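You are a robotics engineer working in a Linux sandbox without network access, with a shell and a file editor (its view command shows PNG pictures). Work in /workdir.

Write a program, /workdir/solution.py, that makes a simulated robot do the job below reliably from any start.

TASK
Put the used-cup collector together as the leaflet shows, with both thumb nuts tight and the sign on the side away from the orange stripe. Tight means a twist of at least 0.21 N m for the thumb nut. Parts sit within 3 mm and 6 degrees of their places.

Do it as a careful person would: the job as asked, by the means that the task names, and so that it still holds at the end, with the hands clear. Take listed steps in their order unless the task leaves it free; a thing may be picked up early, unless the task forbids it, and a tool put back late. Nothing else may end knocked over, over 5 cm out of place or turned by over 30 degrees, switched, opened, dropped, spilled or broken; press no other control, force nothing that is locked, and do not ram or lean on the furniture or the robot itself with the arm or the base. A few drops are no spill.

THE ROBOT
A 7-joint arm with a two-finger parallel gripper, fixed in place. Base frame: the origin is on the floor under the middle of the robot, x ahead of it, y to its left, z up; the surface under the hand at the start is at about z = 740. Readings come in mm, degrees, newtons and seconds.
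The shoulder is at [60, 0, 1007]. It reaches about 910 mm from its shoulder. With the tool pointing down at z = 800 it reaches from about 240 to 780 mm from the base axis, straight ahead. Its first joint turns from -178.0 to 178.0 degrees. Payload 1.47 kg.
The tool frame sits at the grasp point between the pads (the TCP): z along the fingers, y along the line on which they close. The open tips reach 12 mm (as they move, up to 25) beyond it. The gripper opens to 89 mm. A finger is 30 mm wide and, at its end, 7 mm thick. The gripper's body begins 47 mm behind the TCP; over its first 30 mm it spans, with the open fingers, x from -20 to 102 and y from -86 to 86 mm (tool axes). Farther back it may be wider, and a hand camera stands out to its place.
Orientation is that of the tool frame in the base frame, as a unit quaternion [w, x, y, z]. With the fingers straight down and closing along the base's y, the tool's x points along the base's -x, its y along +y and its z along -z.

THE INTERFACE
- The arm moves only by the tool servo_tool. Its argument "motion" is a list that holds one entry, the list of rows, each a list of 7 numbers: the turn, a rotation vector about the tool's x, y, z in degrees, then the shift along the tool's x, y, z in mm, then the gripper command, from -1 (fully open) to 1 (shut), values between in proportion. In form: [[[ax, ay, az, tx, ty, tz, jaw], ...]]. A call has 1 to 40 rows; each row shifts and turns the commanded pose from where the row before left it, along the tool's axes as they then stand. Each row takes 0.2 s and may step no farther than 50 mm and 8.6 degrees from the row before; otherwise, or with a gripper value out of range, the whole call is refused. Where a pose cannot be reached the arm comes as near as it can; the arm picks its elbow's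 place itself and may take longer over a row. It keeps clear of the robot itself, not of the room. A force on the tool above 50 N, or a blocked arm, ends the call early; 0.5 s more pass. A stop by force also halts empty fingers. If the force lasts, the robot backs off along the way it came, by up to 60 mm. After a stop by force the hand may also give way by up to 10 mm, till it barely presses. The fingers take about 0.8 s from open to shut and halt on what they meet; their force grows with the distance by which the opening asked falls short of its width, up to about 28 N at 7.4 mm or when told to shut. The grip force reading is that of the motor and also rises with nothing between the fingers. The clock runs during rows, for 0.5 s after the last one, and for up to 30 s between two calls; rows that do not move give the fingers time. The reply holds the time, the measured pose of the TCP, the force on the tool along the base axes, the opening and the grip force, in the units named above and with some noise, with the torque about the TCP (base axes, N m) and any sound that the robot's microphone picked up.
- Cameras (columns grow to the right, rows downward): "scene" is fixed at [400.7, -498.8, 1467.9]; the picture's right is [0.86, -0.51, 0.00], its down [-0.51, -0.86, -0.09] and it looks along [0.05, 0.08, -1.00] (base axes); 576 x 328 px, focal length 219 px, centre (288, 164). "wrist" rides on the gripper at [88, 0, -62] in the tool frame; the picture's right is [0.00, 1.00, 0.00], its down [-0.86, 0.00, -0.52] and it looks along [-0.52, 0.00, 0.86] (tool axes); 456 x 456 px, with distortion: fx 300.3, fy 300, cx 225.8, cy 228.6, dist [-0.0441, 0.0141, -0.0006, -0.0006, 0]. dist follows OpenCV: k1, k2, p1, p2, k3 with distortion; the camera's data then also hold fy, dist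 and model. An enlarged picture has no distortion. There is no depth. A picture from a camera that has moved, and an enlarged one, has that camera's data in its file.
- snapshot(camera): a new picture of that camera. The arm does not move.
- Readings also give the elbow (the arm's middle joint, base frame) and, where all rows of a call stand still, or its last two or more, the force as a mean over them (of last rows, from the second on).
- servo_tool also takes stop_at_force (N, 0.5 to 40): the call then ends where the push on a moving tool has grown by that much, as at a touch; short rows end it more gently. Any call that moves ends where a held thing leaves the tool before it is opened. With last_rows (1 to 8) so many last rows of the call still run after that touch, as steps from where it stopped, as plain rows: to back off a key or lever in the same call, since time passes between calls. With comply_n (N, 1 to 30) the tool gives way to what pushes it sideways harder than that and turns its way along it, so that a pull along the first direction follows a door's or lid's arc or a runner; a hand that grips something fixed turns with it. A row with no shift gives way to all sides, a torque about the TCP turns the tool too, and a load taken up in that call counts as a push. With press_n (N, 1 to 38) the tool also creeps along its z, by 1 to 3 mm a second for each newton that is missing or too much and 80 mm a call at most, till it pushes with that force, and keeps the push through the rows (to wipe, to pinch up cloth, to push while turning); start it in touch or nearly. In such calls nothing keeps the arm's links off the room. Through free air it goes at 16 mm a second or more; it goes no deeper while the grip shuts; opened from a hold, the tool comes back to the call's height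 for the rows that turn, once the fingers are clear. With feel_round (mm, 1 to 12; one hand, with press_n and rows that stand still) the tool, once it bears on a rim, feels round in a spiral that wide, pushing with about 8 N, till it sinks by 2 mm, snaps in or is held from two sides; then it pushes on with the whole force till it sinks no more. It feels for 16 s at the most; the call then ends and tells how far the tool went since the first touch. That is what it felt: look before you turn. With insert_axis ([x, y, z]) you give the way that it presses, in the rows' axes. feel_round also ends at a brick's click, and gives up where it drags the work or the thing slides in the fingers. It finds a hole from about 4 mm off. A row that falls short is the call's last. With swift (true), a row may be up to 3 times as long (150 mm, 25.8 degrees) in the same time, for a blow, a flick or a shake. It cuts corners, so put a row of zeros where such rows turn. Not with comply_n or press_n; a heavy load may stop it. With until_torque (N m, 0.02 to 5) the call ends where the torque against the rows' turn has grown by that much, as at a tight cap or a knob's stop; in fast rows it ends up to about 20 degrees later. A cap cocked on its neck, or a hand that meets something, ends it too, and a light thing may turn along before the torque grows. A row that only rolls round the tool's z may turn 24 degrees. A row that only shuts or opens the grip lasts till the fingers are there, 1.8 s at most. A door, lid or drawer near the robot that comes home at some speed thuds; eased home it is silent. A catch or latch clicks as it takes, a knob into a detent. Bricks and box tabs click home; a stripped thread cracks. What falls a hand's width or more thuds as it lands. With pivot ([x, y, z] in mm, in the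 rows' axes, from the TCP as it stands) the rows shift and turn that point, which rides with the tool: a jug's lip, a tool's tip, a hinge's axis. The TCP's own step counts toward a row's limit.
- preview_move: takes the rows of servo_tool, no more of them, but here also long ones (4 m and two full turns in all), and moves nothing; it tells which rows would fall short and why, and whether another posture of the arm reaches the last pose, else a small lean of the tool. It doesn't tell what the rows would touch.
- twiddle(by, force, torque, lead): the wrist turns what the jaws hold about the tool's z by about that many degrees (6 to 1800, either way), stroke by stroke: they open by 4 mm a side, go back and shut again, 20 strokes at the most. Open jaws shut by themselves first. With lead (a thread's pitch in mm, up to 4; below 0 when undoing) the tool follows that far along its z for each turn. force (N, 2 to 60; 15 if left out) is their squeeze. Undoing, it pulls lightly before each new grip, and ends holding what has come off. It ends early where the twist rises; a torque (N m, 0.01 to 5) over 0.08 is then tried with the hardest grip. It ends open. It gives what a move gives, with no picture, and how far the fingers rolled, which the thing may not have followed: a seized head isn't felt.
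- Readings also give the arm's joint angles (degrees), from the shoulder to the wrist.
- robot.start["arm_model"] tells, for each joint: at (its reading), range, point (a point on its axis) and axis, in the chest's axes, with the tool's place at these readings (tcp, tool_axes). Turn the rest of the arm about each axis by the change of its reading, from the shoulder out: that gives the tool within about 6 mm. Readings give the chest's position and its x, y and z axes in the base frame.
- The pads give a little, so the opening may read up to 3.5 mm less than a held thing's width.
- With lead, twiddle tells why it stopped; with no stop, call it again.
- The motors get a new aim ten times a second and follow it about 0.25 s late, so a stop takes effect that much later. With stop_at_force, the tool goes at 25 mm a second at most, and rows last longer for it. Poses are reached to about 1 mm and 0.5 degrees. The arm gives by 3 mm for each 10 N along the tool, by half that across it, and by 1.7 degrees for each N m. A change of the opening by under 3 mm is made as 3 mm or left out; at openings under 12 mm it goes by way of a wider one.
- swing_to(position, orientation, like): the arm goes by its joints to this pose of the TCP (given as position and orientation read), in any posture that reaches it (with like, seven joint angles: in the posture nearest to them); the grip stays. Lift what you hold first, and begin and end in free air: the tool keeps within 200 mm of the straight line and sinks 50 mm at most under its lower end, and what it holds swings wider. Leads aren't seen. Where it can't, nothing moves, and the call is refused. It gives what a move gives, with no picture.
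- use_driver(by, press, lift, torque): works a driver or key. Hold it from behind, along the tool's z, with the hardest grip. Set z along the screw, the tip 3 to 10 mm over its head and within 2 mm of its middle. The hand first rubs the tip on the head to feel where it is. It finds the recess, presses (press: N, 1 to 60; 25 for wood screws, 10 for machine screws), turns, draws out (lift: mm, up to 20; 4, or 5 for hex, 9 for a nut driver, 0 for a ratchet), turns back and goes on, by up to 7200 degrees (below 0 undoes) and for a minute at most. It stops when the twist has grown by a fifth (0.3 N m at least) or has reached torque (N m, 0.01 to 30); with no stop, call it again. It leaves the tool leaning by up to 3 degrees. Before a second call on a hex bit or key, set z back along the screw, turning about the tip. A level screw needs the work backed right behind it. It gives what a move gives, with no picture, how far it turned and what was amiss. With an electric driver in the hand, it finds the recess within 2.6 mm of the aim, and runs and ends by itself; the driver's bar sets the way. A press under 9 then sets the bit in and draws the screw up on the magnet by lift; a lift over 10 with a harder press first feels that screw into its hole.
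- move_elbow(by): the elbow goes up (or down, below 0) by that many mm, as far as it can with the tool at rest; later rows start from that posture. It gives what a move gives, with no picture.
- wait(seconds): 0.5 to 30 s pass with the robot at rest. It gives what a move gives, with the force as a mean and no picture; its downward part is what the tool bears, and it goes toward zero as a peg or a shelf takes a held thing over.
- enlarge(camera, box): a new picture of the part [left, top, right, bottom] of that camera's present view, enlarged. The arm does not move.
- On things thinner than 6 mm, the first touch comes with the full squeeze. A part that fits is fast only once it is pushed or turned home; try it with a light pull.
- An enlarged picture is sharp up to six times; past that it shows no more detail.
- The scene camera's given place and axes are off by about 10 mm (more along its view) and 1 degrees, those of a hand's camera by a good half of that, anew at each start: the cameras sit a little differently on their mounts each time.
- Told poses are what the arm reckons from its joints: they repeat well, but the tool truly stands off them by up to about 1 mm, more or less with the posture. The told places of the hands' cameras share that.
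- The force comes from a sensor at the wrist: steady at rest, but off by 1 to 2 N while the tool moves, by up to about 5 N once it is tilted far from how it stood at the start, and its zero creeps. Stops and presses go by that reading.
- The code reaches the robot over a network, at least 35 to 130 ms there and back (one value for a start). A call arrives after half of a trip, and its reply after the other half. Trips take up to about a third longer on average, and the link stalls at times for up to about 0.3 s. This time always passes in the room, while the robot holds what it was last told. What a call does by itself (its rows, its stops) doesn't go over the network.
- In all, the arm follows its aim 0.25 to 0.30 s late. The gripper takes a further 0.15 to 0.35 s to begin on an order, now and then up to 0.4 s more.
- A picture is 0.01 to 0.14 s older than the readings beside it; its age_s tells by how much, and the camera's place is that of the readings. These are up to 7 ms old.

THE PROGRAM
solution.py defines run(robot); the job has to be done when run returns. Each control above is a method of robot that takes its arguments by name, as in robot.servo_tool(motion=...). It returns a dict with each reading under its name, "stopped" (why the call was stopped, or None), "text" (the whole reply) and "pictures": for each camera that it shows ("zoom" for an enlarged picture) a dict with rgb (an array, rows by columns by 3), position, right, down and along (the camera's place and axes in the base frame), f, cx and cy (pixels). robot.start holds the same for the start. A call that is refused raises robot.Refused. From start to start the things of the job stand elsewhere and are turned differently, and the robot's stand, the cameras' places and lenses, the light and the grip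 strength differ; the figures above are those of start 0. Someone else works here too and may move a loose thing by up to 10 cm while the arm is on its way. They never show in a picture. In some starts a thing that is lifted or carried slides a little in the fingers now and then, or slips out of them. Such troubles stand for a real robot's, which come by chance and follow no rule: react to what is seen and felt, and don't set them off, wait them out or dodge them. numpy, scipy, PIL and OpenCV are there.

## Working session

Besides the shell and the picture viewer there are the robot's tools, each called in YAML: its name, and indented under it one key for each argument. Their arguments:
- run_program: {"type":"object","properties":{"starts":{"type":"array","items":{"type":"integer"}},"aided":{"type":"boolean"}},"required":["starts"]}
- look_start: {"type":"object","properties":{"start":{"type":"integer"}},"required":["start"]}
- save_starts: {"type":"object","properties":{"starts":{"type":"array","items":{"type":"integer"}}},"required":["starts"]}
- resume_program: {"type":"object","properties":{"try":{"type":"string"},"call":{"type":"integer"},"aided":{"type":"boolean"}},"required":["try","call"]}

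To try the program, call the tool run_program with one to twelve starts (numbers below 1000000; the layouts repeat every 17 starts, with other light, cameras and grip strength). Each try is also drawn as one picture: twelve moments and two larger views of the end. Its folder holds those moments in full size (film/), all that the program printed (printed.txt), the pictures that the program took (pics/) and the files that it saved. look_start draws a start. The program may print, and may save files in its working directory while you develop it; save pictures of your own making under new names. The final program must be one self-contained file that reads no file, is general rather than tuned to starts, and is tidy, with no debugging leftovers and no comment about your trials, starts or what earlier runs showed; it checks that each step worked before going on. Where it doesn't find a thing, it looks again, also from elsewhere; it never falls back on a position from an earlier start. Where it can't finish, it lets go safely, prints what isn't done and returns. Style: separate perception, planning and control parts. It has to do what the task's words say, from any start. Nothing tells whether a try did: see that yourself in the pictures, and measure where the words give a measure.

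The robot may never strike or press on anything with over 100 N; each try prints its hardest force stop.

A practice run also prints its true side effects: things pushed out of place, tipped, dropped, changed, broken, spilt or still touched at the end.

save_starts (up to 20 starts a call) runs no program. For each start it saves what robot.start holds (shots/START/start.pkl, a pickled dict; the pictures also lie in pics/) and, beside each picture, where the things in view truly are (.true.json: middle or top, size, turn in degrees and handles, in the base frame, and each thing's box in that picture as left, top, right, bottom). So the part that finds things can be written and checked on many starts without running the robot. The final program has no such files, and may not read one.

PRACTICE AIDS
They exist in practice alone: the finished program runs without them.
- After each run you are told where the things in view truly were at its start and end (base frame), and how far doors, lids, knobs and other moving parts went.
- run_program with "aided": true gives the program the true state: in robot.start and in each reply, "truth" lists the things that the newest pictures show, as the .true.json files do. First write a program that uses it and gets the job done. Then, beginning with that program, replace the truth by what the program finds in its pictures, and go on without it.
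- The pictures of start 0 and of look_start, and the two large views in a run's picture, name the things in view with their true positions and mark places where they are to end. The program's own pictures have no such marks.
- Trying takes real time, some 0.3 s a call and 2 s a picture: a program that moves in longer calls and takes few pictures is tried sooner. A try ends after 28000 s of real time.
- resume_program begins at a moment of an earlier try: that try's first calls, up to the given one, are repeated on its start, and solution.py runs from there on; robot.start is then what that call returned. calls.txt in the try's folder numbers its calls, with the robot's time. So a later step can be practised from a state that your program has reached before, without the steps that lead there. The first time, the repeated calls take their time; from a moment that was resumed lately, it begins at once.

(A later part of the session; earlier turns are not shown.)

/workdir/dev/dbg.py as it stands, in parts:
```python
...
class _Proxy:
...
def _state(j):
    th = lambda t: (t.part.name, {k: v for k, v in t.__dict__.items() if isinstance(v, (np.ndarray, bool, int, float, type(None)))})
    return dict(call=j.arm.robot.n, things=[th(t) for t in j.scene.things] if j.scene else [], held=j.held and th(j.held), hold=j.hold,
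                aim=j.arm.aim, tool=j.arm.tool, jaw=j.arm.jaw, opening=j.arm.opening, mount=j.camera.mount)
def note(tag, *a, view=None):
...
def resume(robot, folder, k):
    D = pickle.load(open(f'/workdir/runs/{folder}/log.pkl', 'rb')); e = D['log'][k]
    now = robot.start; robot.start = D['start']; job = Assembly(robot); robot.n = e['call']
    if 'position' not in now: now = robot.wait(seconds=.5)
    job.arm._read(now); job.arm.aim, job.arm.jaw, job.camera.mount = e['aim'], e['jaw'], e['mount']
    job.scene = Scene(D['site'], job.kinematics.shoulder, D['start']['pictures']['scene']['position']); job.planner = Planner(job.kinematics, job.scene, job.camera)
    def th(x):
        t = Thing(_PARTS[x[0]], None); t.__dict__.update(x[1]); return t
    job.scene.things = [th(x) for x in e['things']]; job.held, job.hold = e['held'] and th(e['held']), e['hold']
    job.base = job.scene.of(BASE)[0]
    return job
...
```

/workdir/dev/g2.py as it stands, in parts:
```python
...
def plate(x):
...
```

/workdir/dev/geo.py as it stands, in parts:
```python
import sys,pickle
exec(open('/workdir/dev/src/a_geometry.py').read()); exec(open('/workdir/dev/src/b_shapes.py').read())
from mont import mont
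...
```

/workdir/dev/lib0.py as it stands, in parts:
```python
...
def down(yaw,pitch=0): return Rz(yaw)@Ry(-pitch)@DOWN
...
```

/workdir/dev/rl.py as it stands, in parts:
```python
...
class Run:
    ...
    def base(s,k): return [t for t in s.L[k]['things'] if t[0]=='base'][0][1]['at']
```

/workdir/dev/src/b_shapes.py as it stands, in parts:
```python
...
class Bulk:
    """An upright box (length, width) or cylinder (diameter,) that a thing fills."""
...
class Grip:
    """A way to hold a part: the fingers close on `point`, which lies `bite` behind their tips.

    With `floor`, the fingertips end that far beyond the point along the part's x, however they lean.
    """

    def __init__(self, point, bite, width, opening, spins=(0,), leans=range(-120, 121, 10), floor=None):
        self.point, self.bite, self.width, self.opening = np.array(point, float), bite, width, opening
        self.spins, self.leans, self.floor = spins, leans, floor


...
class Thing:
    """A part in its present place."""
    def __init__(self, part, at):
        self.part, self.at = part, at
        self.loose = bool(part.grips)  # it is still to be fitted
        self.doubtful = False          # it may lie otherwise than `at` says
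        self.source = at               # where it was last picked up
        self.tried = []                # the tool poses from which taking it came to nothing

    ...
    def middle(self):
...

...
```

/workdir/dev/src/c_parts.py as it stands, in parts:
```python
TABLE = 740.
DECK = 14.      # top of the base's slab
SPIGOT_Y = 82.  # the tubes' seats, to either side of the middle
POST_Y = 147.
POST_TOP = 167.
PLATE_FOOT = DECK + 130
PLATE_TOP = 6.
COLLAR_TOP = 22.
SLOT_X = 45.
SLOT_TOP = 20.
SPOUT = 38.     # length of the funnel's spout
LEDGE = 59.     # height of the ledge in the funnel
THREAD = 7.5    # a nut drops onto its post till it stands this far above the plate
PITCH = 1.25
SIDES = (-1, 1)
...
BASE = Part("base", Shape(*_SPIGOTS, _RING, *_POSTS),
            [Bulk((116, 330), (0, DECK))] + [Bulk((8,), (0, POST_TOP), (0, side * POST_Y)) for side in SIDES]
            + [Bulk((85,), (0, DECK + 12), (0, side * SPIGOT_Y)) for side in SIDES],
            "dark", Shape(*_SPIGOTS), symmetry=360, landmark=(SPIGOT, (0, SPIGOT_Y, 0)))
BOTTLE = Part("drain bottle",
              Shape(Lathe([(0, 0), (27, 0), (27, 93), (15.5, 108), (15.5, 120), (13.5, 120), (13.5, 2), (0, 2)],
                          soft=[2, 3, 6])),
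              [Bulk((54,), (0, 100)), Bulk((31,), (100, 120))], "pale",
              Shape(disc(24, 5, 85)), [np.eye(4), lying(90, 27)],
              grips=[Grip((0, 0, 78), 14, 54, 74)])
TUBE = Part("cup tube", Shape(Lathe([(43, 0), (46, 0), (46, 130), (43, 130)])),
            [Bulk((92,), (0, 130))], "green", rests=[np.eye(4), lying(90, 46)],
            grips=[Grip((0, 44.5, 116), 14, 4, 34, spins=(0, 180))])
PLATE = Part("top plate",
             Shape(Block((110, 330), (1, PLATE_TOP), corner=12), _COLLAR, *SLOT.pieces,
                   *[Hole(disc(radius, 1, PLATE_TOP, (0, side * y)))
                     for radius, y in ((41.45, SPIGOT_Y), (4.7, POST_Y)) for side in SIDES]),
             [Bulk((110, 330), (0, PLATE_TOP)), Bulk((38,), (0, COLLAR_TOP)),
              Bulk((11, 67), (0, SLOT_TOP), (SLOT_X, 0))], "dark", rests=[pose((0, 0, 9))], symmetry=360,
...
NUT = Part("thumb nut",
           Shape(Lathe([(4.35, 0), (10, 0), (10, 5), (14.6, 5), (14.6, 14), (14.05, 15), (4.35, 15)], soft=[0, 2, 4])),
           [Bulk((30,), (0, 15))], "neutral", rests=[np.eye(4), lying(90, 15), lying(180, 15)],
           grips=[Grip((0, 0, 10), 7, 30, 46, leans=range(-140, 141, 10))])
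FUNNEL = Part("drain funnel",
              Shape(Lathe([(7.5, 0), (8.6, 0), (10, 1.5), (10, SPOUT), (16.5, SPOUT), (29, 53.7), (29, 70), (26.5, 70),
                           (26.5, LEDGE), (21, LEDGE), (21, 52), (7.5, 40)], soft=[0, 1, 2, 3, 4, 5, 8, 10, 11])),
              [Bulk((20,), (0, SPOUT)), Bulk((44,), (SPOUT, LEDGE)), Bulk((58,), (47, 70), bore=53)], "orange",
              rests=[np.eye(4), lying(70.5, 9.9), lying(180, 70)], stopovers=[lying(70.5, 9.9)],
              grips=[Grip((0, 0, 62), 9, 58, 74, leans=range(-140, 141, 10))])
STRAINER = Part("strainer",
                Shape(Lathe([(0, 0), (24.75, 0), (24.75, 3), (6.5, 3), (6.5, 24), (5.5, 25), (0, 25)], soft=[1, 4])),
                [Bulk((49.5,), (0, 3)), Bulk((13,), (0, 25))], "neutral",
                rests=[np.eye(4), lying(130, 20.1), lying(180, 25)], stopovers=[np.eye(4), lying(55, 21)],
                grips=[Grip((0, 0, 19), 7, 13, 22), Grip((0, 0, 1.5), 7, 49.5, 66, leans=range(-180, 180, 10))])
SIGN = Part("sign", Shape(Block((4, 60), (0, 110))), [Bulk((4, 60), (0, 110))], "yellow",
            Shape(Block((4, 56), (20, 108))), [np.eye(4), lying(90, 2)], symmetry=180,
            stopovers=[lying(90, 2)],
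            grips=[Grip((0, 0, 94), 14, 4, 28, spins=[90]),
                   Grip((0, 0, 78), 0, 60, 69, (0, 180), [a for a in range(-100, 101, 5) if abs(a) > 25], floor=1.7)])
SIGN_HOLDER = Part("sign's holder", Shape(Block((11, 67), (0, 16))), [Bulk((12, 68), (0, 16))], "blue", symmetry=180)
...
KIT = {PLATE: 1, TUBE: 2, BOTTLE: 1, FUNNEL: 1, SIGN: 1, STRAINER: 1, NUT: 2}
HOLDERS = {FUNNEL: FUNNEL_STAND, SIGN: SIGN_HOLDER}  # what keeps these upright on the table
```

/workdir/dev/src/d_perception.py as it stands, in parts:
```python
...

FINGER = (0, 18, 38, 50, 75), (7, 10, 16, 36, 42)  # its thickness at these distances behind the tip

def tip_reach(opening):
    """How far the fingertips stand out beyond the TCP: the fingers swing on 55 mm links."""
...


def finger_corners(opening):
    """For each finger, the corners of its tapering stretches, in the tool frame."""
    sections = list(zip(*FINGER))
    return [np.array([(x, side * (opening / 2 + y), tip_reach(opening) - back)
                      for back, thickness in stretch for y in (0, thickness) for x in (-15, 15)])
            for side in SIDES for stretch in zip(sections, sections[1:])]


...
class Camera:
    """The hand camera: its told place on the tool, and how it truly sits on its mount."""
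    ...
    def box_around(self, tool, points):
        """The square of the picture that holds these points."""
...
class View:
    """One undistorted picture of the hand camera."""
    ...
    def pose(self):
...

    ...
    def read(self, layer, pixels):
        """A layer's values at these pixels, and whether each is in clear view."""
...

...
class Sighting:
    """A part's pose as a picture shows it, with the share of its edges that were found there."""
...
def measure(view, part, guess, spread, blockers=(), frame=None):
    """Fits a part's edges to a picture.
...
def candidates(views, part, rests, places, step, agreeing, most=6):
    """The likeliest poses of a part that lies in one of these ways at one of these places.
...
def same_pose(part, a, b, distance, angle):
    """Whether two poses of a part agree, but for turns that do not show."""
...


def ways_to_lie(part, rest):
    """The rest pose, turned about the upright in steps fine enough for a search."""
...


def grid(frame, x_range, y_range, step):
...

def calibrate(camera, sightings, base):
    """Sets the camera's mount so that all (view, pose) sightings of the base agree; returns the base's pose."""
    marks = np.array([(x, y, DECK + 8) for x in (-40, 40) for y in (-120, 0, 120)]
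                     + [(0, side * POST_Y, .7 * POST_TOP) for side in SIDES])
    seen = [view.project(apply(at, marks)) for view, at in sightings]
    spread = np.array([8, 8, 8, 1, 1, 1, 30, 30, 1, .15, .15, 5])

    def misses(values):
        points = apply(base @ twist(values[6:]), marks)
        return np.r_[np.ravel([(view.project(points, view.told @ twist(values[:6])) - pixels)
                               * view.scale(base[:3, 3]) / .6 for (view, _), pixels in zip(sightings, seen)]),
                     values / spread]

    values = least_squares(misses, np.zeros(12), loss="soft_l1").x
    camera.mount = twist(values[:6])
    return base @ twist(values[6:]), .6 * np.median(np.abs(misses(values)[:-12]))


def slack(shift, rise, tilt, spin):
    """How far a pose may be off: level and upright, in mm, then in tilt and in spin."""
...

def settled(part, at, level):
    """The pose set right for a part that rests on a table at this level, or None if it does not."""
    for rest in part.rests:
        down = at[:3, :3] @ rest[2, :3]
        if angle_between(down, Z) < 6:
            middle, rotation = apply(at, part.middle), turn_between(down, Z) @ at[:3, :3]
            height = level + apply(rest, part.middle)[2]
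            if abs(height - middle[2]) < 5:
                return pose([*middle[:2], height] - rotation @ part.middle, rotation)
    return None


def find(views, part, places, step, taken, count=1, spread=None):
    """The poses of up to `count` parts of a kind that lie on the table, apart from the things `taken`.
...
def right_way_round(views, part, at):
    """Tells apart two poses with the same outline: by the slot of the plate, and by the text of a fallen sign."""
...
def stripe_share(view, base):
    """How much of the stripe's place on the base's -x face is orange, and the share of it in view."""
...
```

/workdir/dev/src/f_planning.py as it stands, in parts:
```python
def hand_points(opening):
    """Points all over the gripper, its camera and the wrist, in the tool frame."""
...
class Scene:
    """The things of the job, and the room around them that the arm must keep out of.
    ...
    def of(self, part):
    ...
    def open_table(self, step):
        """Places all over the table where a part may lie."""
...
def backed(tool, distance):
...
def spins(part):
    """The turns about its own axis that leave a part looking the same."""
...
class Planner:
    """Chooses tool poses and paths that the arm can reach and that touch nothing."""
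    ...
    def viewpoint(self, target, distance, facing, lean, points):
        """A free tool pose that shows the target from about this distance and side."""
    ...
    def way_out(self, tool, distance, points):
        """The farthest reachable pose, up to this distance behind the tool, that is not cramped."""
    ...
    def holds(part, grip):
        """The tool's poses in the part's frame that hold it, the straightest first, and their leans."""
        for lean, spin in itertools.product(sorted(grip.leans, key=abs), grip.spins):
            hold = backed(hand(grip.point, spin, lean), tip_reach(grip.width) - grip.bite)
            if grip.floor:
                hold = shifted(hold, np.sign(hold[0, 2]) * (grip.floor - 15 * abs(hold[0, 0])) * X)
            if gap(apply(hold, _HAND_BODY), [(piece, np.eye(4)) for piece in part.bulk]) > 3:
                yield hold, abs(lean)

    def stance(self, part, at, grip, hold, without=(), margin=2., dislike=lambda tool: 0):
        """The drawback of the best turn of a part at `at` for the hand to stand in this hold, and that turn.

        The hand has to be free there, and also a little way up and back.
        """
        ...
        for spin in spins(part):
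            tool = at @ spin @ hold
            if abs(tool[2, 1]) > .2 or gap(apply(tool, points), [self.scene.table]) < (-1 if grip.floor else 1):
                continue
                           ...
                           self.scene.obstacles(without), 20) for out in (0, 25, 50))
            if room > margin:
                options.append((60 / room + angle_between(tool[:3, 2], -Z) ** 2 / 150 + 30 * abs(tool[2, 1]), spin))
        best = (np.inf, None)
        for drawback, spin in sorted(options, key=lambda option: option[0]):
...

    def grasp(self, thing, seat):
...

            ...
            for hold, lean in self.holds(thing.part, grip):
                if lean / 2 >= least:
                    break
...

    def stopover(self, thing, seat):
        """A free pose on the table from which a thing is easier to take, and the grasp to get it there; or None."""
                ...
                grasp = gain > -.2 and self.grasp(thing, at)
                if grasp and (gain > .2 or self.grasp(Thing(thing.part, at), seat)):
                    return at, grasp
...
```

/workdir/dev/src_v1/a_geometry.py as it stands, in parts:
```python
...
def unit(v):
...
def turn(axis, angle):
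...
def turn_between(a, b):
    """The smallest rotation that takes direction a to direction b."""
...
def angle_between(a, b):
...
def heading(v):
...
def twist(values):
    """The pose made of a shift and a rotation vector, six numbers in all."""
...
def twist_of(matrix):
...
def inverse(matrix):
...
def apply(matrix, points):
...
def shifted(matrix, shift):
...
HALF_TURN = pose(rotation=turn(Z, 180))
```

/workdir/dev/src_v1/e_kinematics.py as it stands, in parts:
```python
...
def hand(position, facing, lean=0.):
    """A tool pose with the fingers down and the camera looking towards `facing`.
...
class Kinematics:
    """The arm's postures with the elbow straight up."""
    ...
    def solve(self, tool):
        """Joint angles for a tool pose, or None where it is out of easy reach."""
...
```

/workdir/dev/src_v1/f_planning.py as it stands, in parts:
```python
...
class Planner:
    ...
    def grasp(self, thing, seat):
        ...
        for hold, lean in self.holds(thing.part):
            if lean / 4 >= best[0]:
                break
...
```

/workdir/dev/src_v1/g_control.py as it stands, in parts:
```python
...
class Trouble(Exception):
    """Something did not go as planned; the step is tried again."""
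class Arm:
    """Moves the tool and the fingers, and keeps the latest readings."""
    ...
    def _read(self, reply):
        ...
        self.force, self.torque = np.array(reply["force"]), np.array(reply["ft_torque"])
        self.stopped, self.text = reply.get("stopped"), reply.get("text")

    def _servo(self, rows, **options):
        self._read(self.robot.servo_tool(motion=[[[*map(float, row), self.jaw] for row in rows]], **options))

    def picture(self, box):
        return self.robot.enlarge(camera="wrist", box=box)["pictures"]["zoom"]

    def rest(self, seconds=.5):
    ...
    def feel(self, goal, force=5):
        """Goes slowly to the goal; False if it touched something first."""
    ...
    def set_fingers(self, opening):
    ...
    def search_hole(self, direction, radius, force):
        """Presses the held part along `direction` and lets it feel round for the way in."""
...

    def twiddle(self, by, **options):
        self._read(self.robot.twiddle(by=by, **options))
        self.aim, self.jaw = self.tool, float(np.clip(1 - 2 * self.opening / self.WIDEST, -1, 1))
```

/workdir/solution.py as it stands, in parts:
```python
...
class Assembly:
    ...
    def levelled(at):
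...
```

```bash
cd /workdir/dev; python - <<'E'
def sub(f, a, b, n=1):
    s=open(f).read(); assert s.count(a)==n, (f, a, s.count(a)); open(f,'w').write(s.replace(a,b))
f='src/b_shapes.py'
sub(f,'''    With `floor`, the fingertips end that far beyond the point along the part's x, however they lean.
''','''    With `corner`, a direction, it is the fingertips' foremost corner that way that goes to the point.
''')
sub(f,'leans=range(-120, 121, 10), floor=None):','leans=range(-140, 141, 10), corner=None):')
sub(f,'self.spins, self.leans, self.floor = spins, leans, floor','self.spins, self.leans, self.corner = spins, leans, corner')
f='src/c_parts.py'
sub(f,', leans=range(-140, 141, 10))','{CLOSE}',2); sub(f,'{CLOSE}',')',2)
sub(f,'''grips=[Grip((0, 44.5, 116), 14, 4, 34, spins=(0, 180))])''','''grips=[Grip((0, 44.5, 116), 14, 4, 34, (0, 180), range(-20, 21, 10)),
                   Grip((0, 44.5, 114), 0, 4, 34, (0, 180), range(-65, 66, 10), corner=-Z)])''')
sub(f,'''            grips=[Grip((0, 0, 94), 14, 4, 28, spins=[90]),
                   Grip((0, 0, 78), 0, 60, 69, (0, 180), [a for a in range(-100, 101, 5) if abs(a) > 25], floor=1.7)])''',
'''            grips=[Grip((0, 0, 94), 14, 4, 28, spins=[90]),
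                   Grip((1.7, 0, 85), 0, 60, 69, (0, 180), range(-125, 126, 10), corner=X)])''')
f='src/f_planning.py'
sub(f,'''            if grip.floor:
                hold = shifted(hold, np.sign(hold[0, 2]) * (grip.floor - 15 * abs(hold[0, 0])) * X)
''','''            if grip.corner is not None:
                if hold[:3, 2] @ grip.corner < .4:
                    continue
                hold = shifted(hold, -FINGER_WIDTH / 2 * np.sign(hold[:3, 0] @ grip.corner) * hold[:3, 0])
''')
sub(f,"< (-1 if grip.floor else 1):","< 1:")
sub(f,'''60 / room + angle_between(tool[:3, 2], -Z) ** 2 / 150 + 30 * abs(tool[2, 1]), spin))''','''60 / room + tilt / 8 + tilt ** 2 / 200 + 30 * abs(tool[2, 1]), spin))''')
sub(f,'''            if room > margin:
                options''','''            if room > margin:
                tilt = angle_between(tool[:3, 2], -Z)
                options''')
sub(f,'lean / 2','lean / 4',3)
f='src/d_perception.py'
sub(f,'''FINGER = (0, 18''','''FINGER_WIDTH = 30
FINGER = (0, 18''')
sub(f,'''np.array([(x, side * (opening / 2 + y), tip_reach(opening) - back)
                      for back, thickness in stretch for y in (0, thickness) for x in (-15, 15)])''','''np.array([(edge * FINGER_WIDTH / 2, side * (opening / 2 + y), tip_reach(opening) - back)
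                      for back, thickness in stretch for y in (0, thickness) for edge in SIDES])''')
f='src/g_control.py'
s=open(f).read()
s=s.replace('''    def _servo(self, rows, **options):
        self._read(self.robot.servo_tool(motion=[[[*map(float, row), self.jaw] for row in rows]], **options))
''','''    def _servo(self, rows, **options):
        try:
            self._read(self.robot.servo_tool(motion=[[[*map(float, row), self.jaw] for row in rows]], **options))
        except self.robot.Refused as refusal:
            raise Trouble(f"a move was refused ({refusal})") from refusal
''')
s=s.replace('''    def twiddle(self, by, **options):
        self._read(self.robot.twiddle(by=by, **options))
''','''    def twiddle(self, by, **options):
        self._read(self.robot.twiddle(by=float(by), **options))
''')
s=s.replace('self.stopped, self.text = reply.get("stopped"), reply.get("text")','self.stopped = reply.get("stopped")')
open(f,'w').write(s.rstrip()+'\n\n\n')
E
cat > src/h_job.py <<'E'
# ============================================================================
# The job
# ============================================================================

class Bench:
    """The robot at its table: it moves about freely and keeps track of where things are."""
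    ABOVE = (180, 31)  # (facing, lean) at which the hand camera looks straight down
    SIDE_VIEWS = (ABOVE, (270, 10), (90, 10))

    def __init__(self, robot):
        self.start, self.kinematics = robot.start, Kinematics(robot.start)
        self.arm = Arm(robot, self.kinematics)
        self.camera = Camera(robot.start["pictures"]["wrist"], self.kinematics.tool)
        self.scene = self.planner = self.base = None
        self.held = self.grip = self.hold = None  # the thing in the fingers, its grip, its pose in the tool frame

    # ---- moving and looking ----

    def riding(self):
        """Points on everything that moves with the tool."""
        points = hand_points(self.arm.opening)
        return np.vstack([points, apply(self.hold, self.held.part.skin)]) if self.held else points

    def swing(self, joints):
        if not self.arm.swing(joints):
            raise Trouble(f"the arm was stopped on its way ({self.arm.stopped})")

    def move(self, goal, step=25.):
        if not self.arm.move(goal, step):
            raise Trouble(f"the arm was stopped on its way ({self.arm.stopped})")

    def travel(self, goal):
        route = self.planner.route(self.arm.aim, self.arm.joints, goal, self.riding())
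        if route is None:
            raise Trouble("there is no free way for the arm")
        if not np.allclose(route[0], self.arm.aim):
            self.move(route[0])
        for joints in route[1]:
            self.swing(joints)
        self.move(goal)

    def look(self, points=None):
        """A picture of these points, or of all that the hand camera sees."""
        self.arm.rest()
        whole = [0, 0, self.camera.width, self.camera.width]
        box = whole if points is None else self.camera.box_around(self.arm.tool, points)
        return View(self.camera, self.arm.picture(box), self.arm.tool[:3, 3], self.arm.opening)

    def look_from(self, target, distance, sides, points=None):
        """Pictures of the target from those of these sides (facing on the site, lean) that the arm can get to."""
        views = []
        for facing, lean in sides:
            facing += heading(self.scene.site[:3, 0])
            tool = self.planner.viewpoint(target, distance, facing, lean, self.riding())
            if tool is not None:
                self.travel(tool)
                views.append(self.look(points))
        return views

    def others(self, thing):
        """All things but this one, with the held thing where it is now."""
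        if self.held:
            self.held.at = self.arm.tool @ self.hold
        return [other for other in self.scene.things + [self.held] if other and other is not thing]

    # ---- finding things ----

    def find_base(self):
        """Sweeps the table with the camera till the base is seen; sets up the scene around it."""
        foot = self.kinematics.shoulder * [1, 1, 0]
        self.move(shifted(self.arm.aim, max(TABLE + 370 - self.arm.aim[2, 3], 0) * Z))
        first = heading(self.arm.tool[:3, 3] - foot)
        for radius, aside in itertools.product((430, 520), (0, -25, 25, -50, 50, -80, 80)):
            bearing = first + aside
            joints = self.kinematics.solve(hand(foot + turn(Z, bearing) @ [radius, 0, TABLE + 370], bearing + 180, 31))
            if joints is None:
                continue
            self.swing(joints)
            view = self.look()
            places = grid(pose([*view.pose[:2, 3], TABLE]), (-340, 340), (-340, 340), 8)
            for guess in candidates([view], BASE, ways_to_lie(BASE, np.eye(4)), places, 8, 1, 2):
                sighting = measure(view, BASE, guess, slack(8, 4, .7, 3))
                if sighting.edges > .6 and sighting.in_view > .4:
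                    site = levelled(sighting.at)
                    if site[:3, 0] @ (site[:3, 3] - foot) < 0:
                        site = site @ HALF_TURN
                    self.scene = Scene(site, self.kinematics.shoulder, self.start["pictures"]["scene"]["position"])
                    self.planner = Planner(self.kinematics, self.scene, self.camera)
                    self.base = Thing(BASE, site)
                    self.scene.things.append(self.base)
                    return view
        raise Trouble("the base is nowhere to be seen")

    def survey(self):
        """Looks over the table, sets the camera right by the base, and finds all parts."""
        views = [self.find_base()]
        site = self.scene.site
        self.scene.unseen = [(Bulk((560, 900), (0, 140), (10, 0)), site)]
        for x, y, distance, side in ((-20, 290, 420, self.ABOVE), (-20, 30, 380, (270, 0)), (-20, 0, 380, self.ABOVE),
                                     (-20, -280, 400, self.ABOVE), (110, -320, 380, self.ABOVE),
                                     (-30, -260, 420, (270, 5)), (0, -30, 380, (90, 0)), (-40, 260, 420, (90, 5))):
            views += self.look_from(apply(site, (x, y, 20)), distance, [side])
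        for spread in slack(9, 5, .7, 2), slack(3, 3, .7, 1):
            sightings = [(view, measure(view, BASE, self.base.at, spread)) for view in views]
            good = [(view, sighting.at) for view, sighting in sightings if sighting.edges > .5 and sighting.in_view > .7]
            if len(good) < 3:
                raise Trouble("the base does not show well enough to set the camera by it")
            self.base.at = calibrate(self.camera, good, levelled(self.base.at))
        note("calibration", len(good), twist_of(self.camera.mount), twist_of(self.base.at))
        self.search_table(views)
        for part, holder in HOLDERS.items():
            standing = [levelled(thing.at) for thing in self.scene.of(part) if thing.upright]
            for at in standing or find(views, holder, self.scene.open_table(6), 6, self.scene.things):
                self.scene.things.append(Thing(holder, at))
        self.scene.unseen = []
        note("things", len(views), [(t.part.name, twist_of(inverse(self.base.at) @ t.at).round().tolist()) for t in self.scene.things])

    def take_stock(self, views):
        """Notes the missing parts that these pictures show; True if none is missing any more."""
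        for part, count in KIT.items():
            missing = count - len(self.scene.of(part))
            for at in find(views, part, self.scene.open_table(6), 6, self.scene.things, missing) if missing else ():
                self.scene.things.append(Thing(part, at))
        return all(len(self.scene.of(part)) == count for part, count in KIT.items())

    def search_table(self, views):
        """Adds pictures from all over the table to these, till every part is found."""
        for side in self.SIDE_VIEWS:
            if len(views) > 5 and self.take_stock(views):
                return
            for x, y in (120, 320), (-100, 300), (-140, 0), (-100, -300), (140, -320):
                views += self.look_from(apply(self.scene.site, (x, y, 20)), 360, [side])
        self.take_stock(views)

    def find_stripe(self):
        """Turns the base's frame so that its x points away from the orange stripe."""
        front, plain = apply(self.base.at, [(-58, y, z) for y in (-70, 70) for z in (-10, 30)]), 0
        for facing in 50, -50, 25, -25:
            for view in self.look_from(front.mean(0), 330, [(facing, -20)], front):
                orange, in_view = stripe_share(view, self.base.at)
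                note("stripe", orange, in_view, view=view)
                if in_view > .5 and orange > .5:
                    return
                plain += in_view > .5
        if plain < 2:
            raise Trouble("the front of the base does not show")
        self.base.at = self.base.at @ HALF_TURN

    def locate(self, thing):
        """Measures a loose thing from above, and follows it and its loose neighbours if they have been moved."""
        distance = 250 + .4 * thing.part.size
        views = self.look_from(thing.middle, distance, [self.ABOVE])
        if not views:
            raise Trouble(f"there is no free place to look at the {thing.part.name} from")
        gone = []
        for other in self.scene.things:
            if other.loose and np.linalg.norm(other.middle - thing.middle) < 170:
                spread = slack(4, 3, 3, 3) if other.part is PLATE else slack(4, 1.5, 2, 5)
                sighting = measure(views[0], other.part, other.at, spread, self.others(other))
                if other is thing: note("locate", sighting, other.part, view=views[0])
                if other is thing and sighting.merit > .5:
                    thing.at = right_way_round(views, thing.part, sighting.at)
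                    thing.doubtful |= sighting.merit < .7
                elif other is thing or sighting.merit < .3 and sighting.in_view > .7:
                    gone.append(other)
        if gone:
            note("gone", [other.part.name for other in gone])
            views += self.look_from(thing.middle, distance + 80, self.SIDE_VIEWS[1:])
            self.scene.things = [other for other in self.scene.things if other not in gone]
        for other in gone:
            places = self.scene.open_table(5)
            places = places[np.linalg.norm((places - other.middle)[:, :2], axis=1) < 170]
            for other.at in (find(views, other.part, places, 5, self.scene.things)
                             or find(views, other.part, places, 5, self.scene.things, spread=slack(5, 5, 8, 6))):
                other.doubtful = True
                self.scene.things.append(other)
                note("found again", other.part, twist_of(inverse(self.base.at) @ other.at), view=views[-1])
        if thing not in self.scene.things:
            raise Trouble(f"the {thing.part.name} is not where it was")
        if len(thing.part.rests) > 1 and thing.skin[:, 2].min() < TABLE + 10 and (thing.doubtful or not thing.upright):
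            self.examine(thing)
        for holder in self.scene.of(HOLDERS.get(thing.part)):
            if thing.upright and np.linalg.norm((thing.at - holder.at)[:2, 3]) < 15:
                holder.at = levelled(thing.at)

    def examine(self, thing):
        """Takes close-ups of a thing on the table to make sure which way it lies."""
        around = thing.middle + (thing.part.size / 2 + 10) * np.r_[np.eye(3), -np.eye(3)]
        views = self.look_from(thing.middle, 200 + .5 * thing.part.size, self.SIDE_VIEWS, around)
        places = grid(pose([*thing.middle[:2], self.base.at[2, 3]]), (-18, 19), (-18, 19), 3)
        for thing.at in find(views, thing.part, places, 3, self.others(thing), spread=slack(3, 3, 5, 5)):
            thing.doubtful = False
        for view in views: note("examined", thing.doubtful, Sighting(view, thing.part, thing.at, self.others(thing)), thing.part, view=view)


class Assembly(Bench):
    """Builds the collector step by step."""
    TRIES = 7
    TWIST = .3  # N m to tighten the nuts with

    def keep_trying(self, step):
        """Repeats a step, clearing up after each trouble, till it goes through."""
        for attempt in range(self.TRIES):
            try:
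                if attempt:
                    self.recover()
                return step()
            except Trouble as trouble:
                note("TROUBLE", str(trouble))
                if attempt == self.TRIES - 1:
                    raise
                print(f"Trying again: {trouble}.")

    # ---- picking up ----

    def pick(self, thing, grip, hold):
        """Takes the thing in this hold, and lifts it."""
        arm, part = self.arm, thing.part
        thing.tried.append(thing.at @ hold)
        arm.set_fingers(grip.opening)
        standoff = tip_reach(grip.opening) + 10 - apply(inverse(hold), part.skin)[:, 2].min()
        self.travel(self.planner.way_out(thing.at @ hold, int(np.clip(standoff, 20, 70)), self.riding()))
        view = self.look(thing.skin)
        flat = part is not PLATE and settled(part, thing.at, self.base.at[2, 3]) is not None
        spread = slack(2.5, .15, .3, 1.5) if flat else slack(2.5, 2, 1.5, 1.5)
        if part is SIGN and thing.upright:
            spread[4] = 2.5  # it may lean in its holder
        sighting = measure(view, part, thing.at, spread, self.others(thing), levelled(thing.at, thing.at[2, 3]))
        note("before grasp", sighting, part, twist_of(hold), view=view)
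        if sighting.in_view > .3:
            if sighting.merit < .3:
                raise Trouble(f"the {part.name} is not where it was")
            thing.at = sighting.at
        tool, clear = thing.at @ hold, arm.aim
        self.move(backed(tool, (inverse(clear) @ tool)[2, 3]))
        if not arm.feel(tool, 4):
            note("met", twist_of(inverse(tool) @ arm.tool), arm.force, arm.torque, arm.opening, arm.stopped, view=self.look())
            short = (inverse(arm.tool) @ tool)[2, 3]
            if short > max(.85 * grip.bite, 2):
                self.move(clear)
                raise Trouble(f"the fingers met something on the way to the {part.name}")
            self.move(backed(tool, short + tip_reach(grip.width) - tip_reach(grip.opening)))
        arm.set_fingers(0)
        note("grip", arm.opening, arm.force)
        if not max(grip.width - 4.5, 1) < arm.opening < grip.width + 4:
            arm.set_fingers(grip.opening)
            self.move(clear)
            raise Trouble(f"the fingers missed the {part.name}")
        self.scene.things.remove(thing)
        self.held, self.grip, thing.source = thing, grip, thing.at
        self.hold = shifted(inverse(hold), (inverse(arm.tool) @ tool)[:3, 3] * [1, 0, 1])
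        self.move(shifted(arm.aim, 15 * Z), 5)
        self.move(shifted(arm.aim, 25 * Z), 10)
        self.check_hold()

    def check_hold(self, also=np.zeros((0, 3))):
        """Measures how the held thing sits in the fingers now; returns the picture, which `also` shows these points."""
        part, skin = self.held.part, apply(self.arm.tool @ self.hold, self.held.part.skin)
        view = self.look(np.vstack([also, skin, skin - 8 * Z]))
        across = view.tool[:3, 1]
        level = unit(np.cross(across, Z))
        pads = pose(apply(view.tool, (tip_reach(self.arm.opening) - self.grip.bite) * Z),
                    np.c_[level, across, np.cross(level, across)])
        best = None
        # It may have slid down, or also swung between the pads, a little or a lot.
        for spread in [.15, .4, 5, .3, .4, .3], [3, .6, 7, .5, 7, .5], [5, .6, 9, .5, 25, .5]:
            if best is None or best.edges < .7:
                sighting = measure(view, part, view.tool @ self.hold, np.array(spread), self.others(self.held), pads)
                if best is None or sighting.edges > best.edges + .1:
                    best = sighting
        note("in hand", best, part, twist_of(inverse(pads) @ best.at @ inverse(view.tool @ self.hold) @ pads), self.arm.opening, self.arm.force, view=view)
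        if self.arm.opening < 1 or best.merit < .2:
            raise Trouble(f"the {part.name} is not in the fingers as it was")
        self.hold = inverse(view.tool) @ best.at
        return view

    # ---- putting down ----

    def carrying_to(self, at):
        """The tool pose that brings the held thing to `at`, with as little turning as its shape allows."""
        now = self.arm.aim @ self.hold
        if self.held.part.symmetry:
            at = min((at @ spin for spin in spins(self.held.part)), key=lambda p: angle_between(p[:3, 0], now[:3, 0]))
        else:
            at = pose(at[:3, 3], turn_between(now[:3, 2], at[:3, 2]) @ now[:3, :3])
        return at @ inverse(self.hold)

    def bring_over(self, at, height):
        """Carries the held thing to this height above the pose `at`."""
        hold = inverse(self.hold)
        spin = self.planner.stance(self.held.part, shifted(at, 2 * Z), self.grip, hold, margin=.3)[1]
        if spin is None:
            raise Trouble(f"the {self.held.part.name} cannot be put there as it is held")
        self.travel(shifted(at @ spin @ hold, height * Z))

    def lower(self, target, depth):
        """Lowers the held thing into a seat that is this deep; True if it went all the way down."""
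        def standing_off():
            return (self.arm.tool @ self.hold - target)[2, 3]

        self.move(self.carrying_to(shifted(target, (depth + 4) * Z)), 5)
        self.arm.feel(self.carrying_to(shifted(target, -3 * Z)), 5)
        note("lowered", twist_of(inverse(target) @ self.arm.tool @ self.hold), self.arm.stopped, self.arm.force, self.arm.torque)
        if depth and standing_off() > 2 and self.arm.opening > 1:
            self.arm.search_hole(-Z, 4, 8)
            note("searched", twist_of(inverse(target) @ self.arm.tool @ self.hold), self.arm.stopped)
        if self.arm.opening < 1:
            raise Trouble(f"the {self.held.part.name} has left the fingers")
        return standing_off() < 2

    def insert(self, carrier, seat, depth):
        """Brings the held thing over its seat on the carrier and lowers it in; returns where the seat was seen."""
        part = self.held.part
        self.bring_over(carrier.at @ seat, depth + 18)
        for _ in range(3):
            view = self.check_hold(apply(carrier.at @ seat, 1.3 * part.skin[part.skin[:, 2] < depth]))
            sighting = measure(view, carrier.part, carrier.at, slack(1.2, .3, .1, .2), self.others(carrier))
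            note("carrier", sighting, carrier.part, twist_of(inverse(carrier.at) @ sighting.at), view=view)
            target = (sighting.at if sighting.edges > .5 and sighting.in_view > .15 else carrier.at) @ seat
            if self.lower(target, depth):
                return target
            self.move(self.carrying_to(shifted(target, (depth + 18) * Z)), 10)
        raise Trouble(f"the {part.name} does not go in")

    def let_go(self):
        """Opens the fingers and draws them back."""
        self.held.at = self.arm.tool @ self.hold
        self.arm.set_fingers(self.grip.opening)
        self.scene.things.append(self.held)
        self.held = None
        self.move(self.planner.way_out(self.arm.aim, 70, self.riding()), 10)

    def set_down(self, at):
        """Puts the held thing on the table, or back into its holder."""
        holders = self.scene.of(HOLDERS.get(self.held.part))
        depth = max([h.skin[:, 2].max() - TABLE for h in holders if np.linalg.norm((h.at - at)[:2, 3]) < 15] + [0])
        self.bring_over(at, depth + 25)
        self.check_hold()
        self.move(self.carrying_to(shifted(at, (depth + 15) * Z)), 10)
        self.lower(at, depth)
        self.held.doubtful = True
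        self.let_go()

    def recover(self):
        """Gets the hand empty after a trouble."""
        self.arm.rest()
        if self.held and self.arm.opening < 1:
            note("dropped", self.held.part, apply(inverse(self.base.at), self.arm.tool[:3, 3]), view=self.look())
            thing, self.held = self.held, None
            thing.at = shifted(thing.source, (self.arm.tool @ self.hold - thing.source)[:3, 3] * [1, 1, 0])
            if np.linalg.norm((thing.at - thing.seat)[:2, 3]) < 10:
                thing.at = thing.seat
            thing.doubtful, thing.tried = True, []
            self.scene.things.append(thing)
        if self.held:
            self.set_down(self.held.source)

    # ---- the steps ----

    def fit(self, part, carrier, seat, depth):
        """Finds a loose part and puts it at its seat on the carrier, into which it goes by `depth`."""
        def attempt():
            place = carrier.at @ seat
            if len(self.scene.of(part)) < KIT[part]:
                self.search_table([])
            loose = [thing for thing in self.scene.of(part) if thing.loose]
            if not loose:
                raise Trouble(f"the {part.name} is nowhere to be seen")
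            thing = min(loose, key=lambda other: np.linalg.norm(other.middle - place[:3, 3]))
            thing.seat = place
            self.locate(thing)
            if not same_pose(part, thing.at, place, 3.5, 5):
                self.take(thing)
                place = self.insert(carrier, seat, depth)
                self.let_go()
                view = self.look(thing.skin)
                sighting = measure(view, part, place, slack(1.5, 1.5, 1.5, 1.5), self.others(thing))
                note("fitted", sighting, part, twist_of(inverse(place) @ sighting.at), view=view)
                if sighting.merit < .25 or not same_pose(part, sighting.at, place, 3.5, 5):
                    raise Trouble(f"the {part.name} does not seem to sit in its place")
                thing.at = sighting.at
            thing.at, thing.loose = thing.at if part is PLATE else place, False
            note("done", part)
            return thing

        return self.keep_trying(attempt)

    def take(self, thing):
        """Picks a thing up so that it can go to its seat; one that lies awkwardly is first set down another way."""
        for _ in range(3):
            resting = None if thing.part is PLATE else settled(thing.part, thing.at, self.base.at[2, 3])
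            thing.at = thing.at if resting is None else resting
            grasp = self.planner.grasp(thing, thing.seat)
            if grasp:
                return self.pick(thing, *grasp)
            stopover = self.planner.stopover(thing)
            if stopover is None:
                break
            note("stopover", thing.part, twist_of(inverse(self.base.at) @ stopover[0]))
            self.pick(thing, *stopover[1])
            self.set_down(stopover[0])
            thing.tried = []
            self.locate(thing)
        thing.doubtful = True
        raise Trouble(f"there is no way to take the {thing.part.name}")

    def straddle(self, thing):
        """Puts the open fingers round a fitted thing, as straight from above as may be."""
        grip = thing.part.grips[0]
        for hold, _ in self.planner.holds(thing.part, grip):
            spin = self.planner.stance(thing.part, thing.at, grip, hold, [thing], margin=.3)[1]
            if spin is not None:
                self.arm.set_fingers(grip.opening)
                self.travel(backed(thing.at @ spin @ hold, 40))
                return self.move(thing.at @ spin @ hold, 10)
        raise Trouble(f"the {thing.part.name} is out of reach")

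    def gap_under(self, nut):
        """Straddles a nut on its post and measures how far it stands above the plate."""
        self.straddle(nut)
        view = self.look(nut.middle + 1.4 * (nut.skin - nut.middle))
        sighting = measure(view, NUT, nut.at, slack(.1, 3, .1, .1))
        note("straddle", sighting, NUT, view=view)
        nut.at = shifted(nut.at, (sighting.at - nut.at)[2, 3] * Z)
        return THREAD + (nut.at - nut.seat)[2, 3]

    def turn_nut(self, nut, turns, **options):
        """Turns a straddled nut and draws back; returns why the turning was stopped, if it was."""
        self.arm.twiddle(360 * turns, lead=PITCH * np.sign(turns), **options)
        stopped = self.arm.stopped
        note("turned", turns, stopped)
        self.move(backed(self.arm.aim, 40))
        if not stopped:
            nut.at = shifted(nut.at, -turns * PITCH * Z)
        return stopped

    def run_down(self, nut):
        """Turns a nut down its thread till it nearly meets the plate; bearing on it alone, it would lever it up."""
        before = np.inf
        while (left := self.gap_under(nut) - 1) > .4:
            if left > before - .2:
                self.turn_nut(nut, -1)
                raise Trouble("a thumb nut does not run down its thread")
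            before = left
            self.turn_nut(nut, min(left / PITCH, 2.5))
        self.move(backed(self.arm.aim, 40))

    def tighten(self, nut):
        self.gap_under(nut)
        if "torque asked for" not in (self.turn_nut(nut, 2, torque=self.TWIST) or ""):
            raise Trouble("a thumb nut has not taken the full twist")

    def check_seated(self, nut):
        left = self.gap_under(nut)
        self.move(backed(self.arm.aim, 40))
        if left > 1.5:
            raise Trouble("a thumb nut is fast but not down on the plate")

    def stand_straight(self, sign):
        """Nudges the sign upright in its slot, where it has play, by nearly closing the fingers on it."""
        self.straddle(sign)
        self.arm.set_fingers(sign.part.grips[0].width + 3)
        self.arm.rest(1)
        self.arm.set_fingers(sign.part.grips[0].opening)
        view = self.look(sign.skin)
        sighting = measure(view, SIGN, sign.at, np.array([.5, 1, .5, .5, 3, .5]), self.others(sign), sign.at)
        note("straight", sighting, SIGN, twist_of(inverse(sign.at) @ sighting.at), view=view)
        self.move(backed(self.arm.aim, 50), 10)
        if not same_pose(SIGN, sighting.at, sign.at, 2.5, 2):
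            raise Trouble("the sign leans in its slot")

    def fit_nuts(self):
        height = PLATE_FOOT + PLATE_TOP + THREAD
        first, second = [self.fit(NUT, self.base, pose((0, side * POST_Y, height)), POST_TOP - height) for side in SIDES]
        for action, nut in ((self.run_down, second), (self.run_down, first), (self.tighten, first),
                            (self.tighten, second), (self.tighten, first)):
            self.keep_trying(lambda: action(nut))

    def fit_sign(self):
        sign = self.fit(SIGN, self.scene.of(PLATE)[0], pose((SLOT_X, 0, PLATE_TOP)), SLOT_TOP - PLATE_TOP)
        self.keep_trying(lambda: self.stand_straight(sign))

    def steps(self):
        """The leaflet's steps in their order, as (name, action)."""
        def one(part):
            return self.scene.of(part)[0]

        return [
            ("finding the parts", lambda: self.keep_trying(self.survey)),
            ("finding the stripe", lambda: self.keep_trying(self.find_stripe)),
            ("the drain bottle", lambda: self.fit(BOTTLE, self.base, pose((0, 0, DECK)), 8)),
            ("the cup tubes", lambda: [self.fit(TUBE, self.base, pose((0, side * SPIGOT_Y, DECK)), 12) for side in SIDES]),
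            ("the top plate", lambda: self.fit(PLATE, self.base, pose((0, 0, PLATE_FOOT)), POST_TOP - PLATE_FOOT)),
            ("the thumb nuts", self.fit_nuts),
            ("the funnel", lambda: self.fit(FUNNEL, one(PLATE), pose((0, 0, COLLAR_TOP - SPOUT)), SPOUT)),
            ("the strainer", lambda: self.fit(STRAINER, one(FUNNEL), pose((0, 0, LEDGE)), 70 - LEDGE)),
            ("the sign", self.fit_sign)]

    def withdraw(self):
        """Puts down whatever is still held, and takes the hand clear of everything."""
        try:
            self.recover()
        except Trouble:
            if self.held:
                self.arm.feel(shifted(self.arm.aim, (TABLE - self.arm.aim[2, 3]) * Z), 4)
                self.let_go()
        if self.scene:
            self.look_from(apply(self.scene.site, (-60, 0, 100)), 380, [self.ABOVE])


def run(robot):
    job = Assembly(robot)
    steps = job.steps()
    try:
        while steps:
            steps[0][1]()
            steps.pop(0)
        print("The collector is put together.")
    except (Trouble, robot.Refused) as trouble:
        print(f"Stopped: {trouble}. Not done: {', '.join(name for name, _ in steps)}.")
    try:
        job.withdraw()
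    except (Trouble, robot.Refused) as trouble:
        print(f"The hand could not be taken clear: {trouble}.")
E
python - <<'E'
def sub(f, a, b, n=1):
    s=open(f).read(); assert s.count(a)==n, (f, a, s.count(a)); open(f,'w').write(s.replace(a,b))
f='/workdir/dev/src/d_perception.py'
sub(f,'''    return base @ twist(values[6:]), .6 * np.median(np.abs(misses(values)[:-12]))''','''    return base @ twist(values[6:])''')
sub(f,'''def settled(part''','''def levelled(at, height=TABLE):
    """The upright pose at this height that has the same place and heading."""
    return pose([*at[:2, 3], height], turn(Z, heading(at[:3, 0])))


def settled(part''')
f='/workdir/dev/src/f_planning.py'
sub(f,'def stopover(self, thing, seat):','def stopover(self, thing):')
sub(f,'self.grasp(Thing(thing.part, at), seat)','self.grasp(Thing(thing.part, at), thing.seat)')
f='/workdir/dev/src/b_shapes.py'
sub(f,'''        self.tried = [] ''','''        self.seat = None               # where it is to go
        self.tried = [] ''')
f='/workdir/dev/dbg.py'
sub(f,"job.held, job.hold = e['held'] and th(e['held']), e['hold']","job.held, job.hold = e['held'] and th(e['held']), e['hold']\n    job.grip = job.held and job.held.part.grips[e.get('grip') or 0]")
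sub(f,"hold=j.hold,","hold=j.hold, grip=j.held and j.held.part.grips.index(j.grip),")
sub(f,"if isinstance(v, (np.ndarray, bool, int, float, type(None)))","if isinstance(v, (np.ndarray, bool, np.bool_, int, float, type(None)))")
E
cat t7.py
```

```text
from lay import *
import t1
def scene_of(n):
    T=truth(n); b=[t for t in T if t['name']=='cup collector base']
    B=pose([*b[0]['centre'][:2],740],turn(Z,b[0]['yaw']+90)) if b else pose([510,-100,740])
    s=pickle.load(open(f'/workdir/shots/{n}/start.pkl','rb')); K=Kinematics(s); cam=Camera(s['pictures']['wrist'],K.tool)
    S=Scene(B,K.shoulder,s['pictures']['scene']['position']); S.things=[Thing(BASE,B),Thing(FUNNEL_STAND,B@pose((0,-333,0)))]
    for t in T:
        if t['name'] in NAMES:
            p=NAMES[t['name']]; at=pose([*t['centre'][:2],t['foot_top_z'][0] if p is not PLATE else 750],turn(Z,t['yaw']+90))
            if t['tilt']>60:
                L,c2,_=t1.load({0:17,5:22,12:29}[n]); c2.mount,_=pickle.load(open(f'cal{ {0:17,5:22,12:29}[n] }.pkl','rb')); views=[View(c2,e['pic'],88.9) for e in L]
                at=candidates(views,p,ways_to_lie(p,p.rests[1]),S.open_table(6),6,2,1)[0]; print('   funnel axis heading in site',heading((inverse(B)@at)[:3,2]))
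            S.things.append(Thing(p,at))
    return S,K,cam
if __name__=='__main__':
  for n in map(int,sys.argv[1:]):
    S,K,cam=scene_of(n); P=Planner(K,S,cam); B=S.site; PL=B@pose((0,0,PLATE_FOOT)); FU=PL@pose((0,0,COLLAR_TOP-SPOUT))
    jobs=[(S.of(BOTTLE)[0],B@pose((0,0,DECK)))]+[(t,B@pose((0,s*82,DECK))) for t,s in zip(S.of(TUBE),SIDES)]+[(S.of(PLATE)[0],PL)]+[(t,PL@pose((0,s*147,21))) for t,s in zip(S.of(NUT),SIDES)]+[(S.of(FUNNEL)[0],FU),(S.of(STRAINER)[0],FU@pose((0,0,LEDGE))),(S.of(SIGN)[0],PL@pose((45,0,6)))]
    out=[]
    for th,seat in jobs:
        t0=time.time(); h=P.grasp(th,seat); p=th.part
        if h is None: out.append(p.name[-6:]+' NONE'); th.at=seat; continue
        tool=th.at@h; d,spin=P.stance(p,seat,h,Z,[th]); t2=seat@spin@h; t1_=time.time()
        pts=np.vstack([hand_points(p.grip.width),apply(inverse(h),p.skin)])
        S.things.remove(th); q=K.solve(shifted(tool,40*Z)); r=P.route(shifted(tool,40*Z),q,shifted(t2,40*Z),pts); S.things.append(th); th.at=seat
        if r is None: qe=K.solve(shifted(t2,40*Z)); S.things.remove(th); print('   fail',p.name,q,qe,P.room(q,pts),P.room(qe,pts)); S.things.append(th)
        f=lambda T:'%d/%d'%(heading(-(inverse(B)@T)[:3,0]),angle_between(T[:3,2],-Z))
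        out.append('%s %s>%s r%s(%.0f,%.0fs)'%(p.name[-4:],f(tool),f(t2),'NONE' if r is None else '%d@%d'%(len(r[1]),r[0][2,3]-740),t1_-t0,time.time()-t1_))
    print(n,' | '.join(out),flush=True)
```

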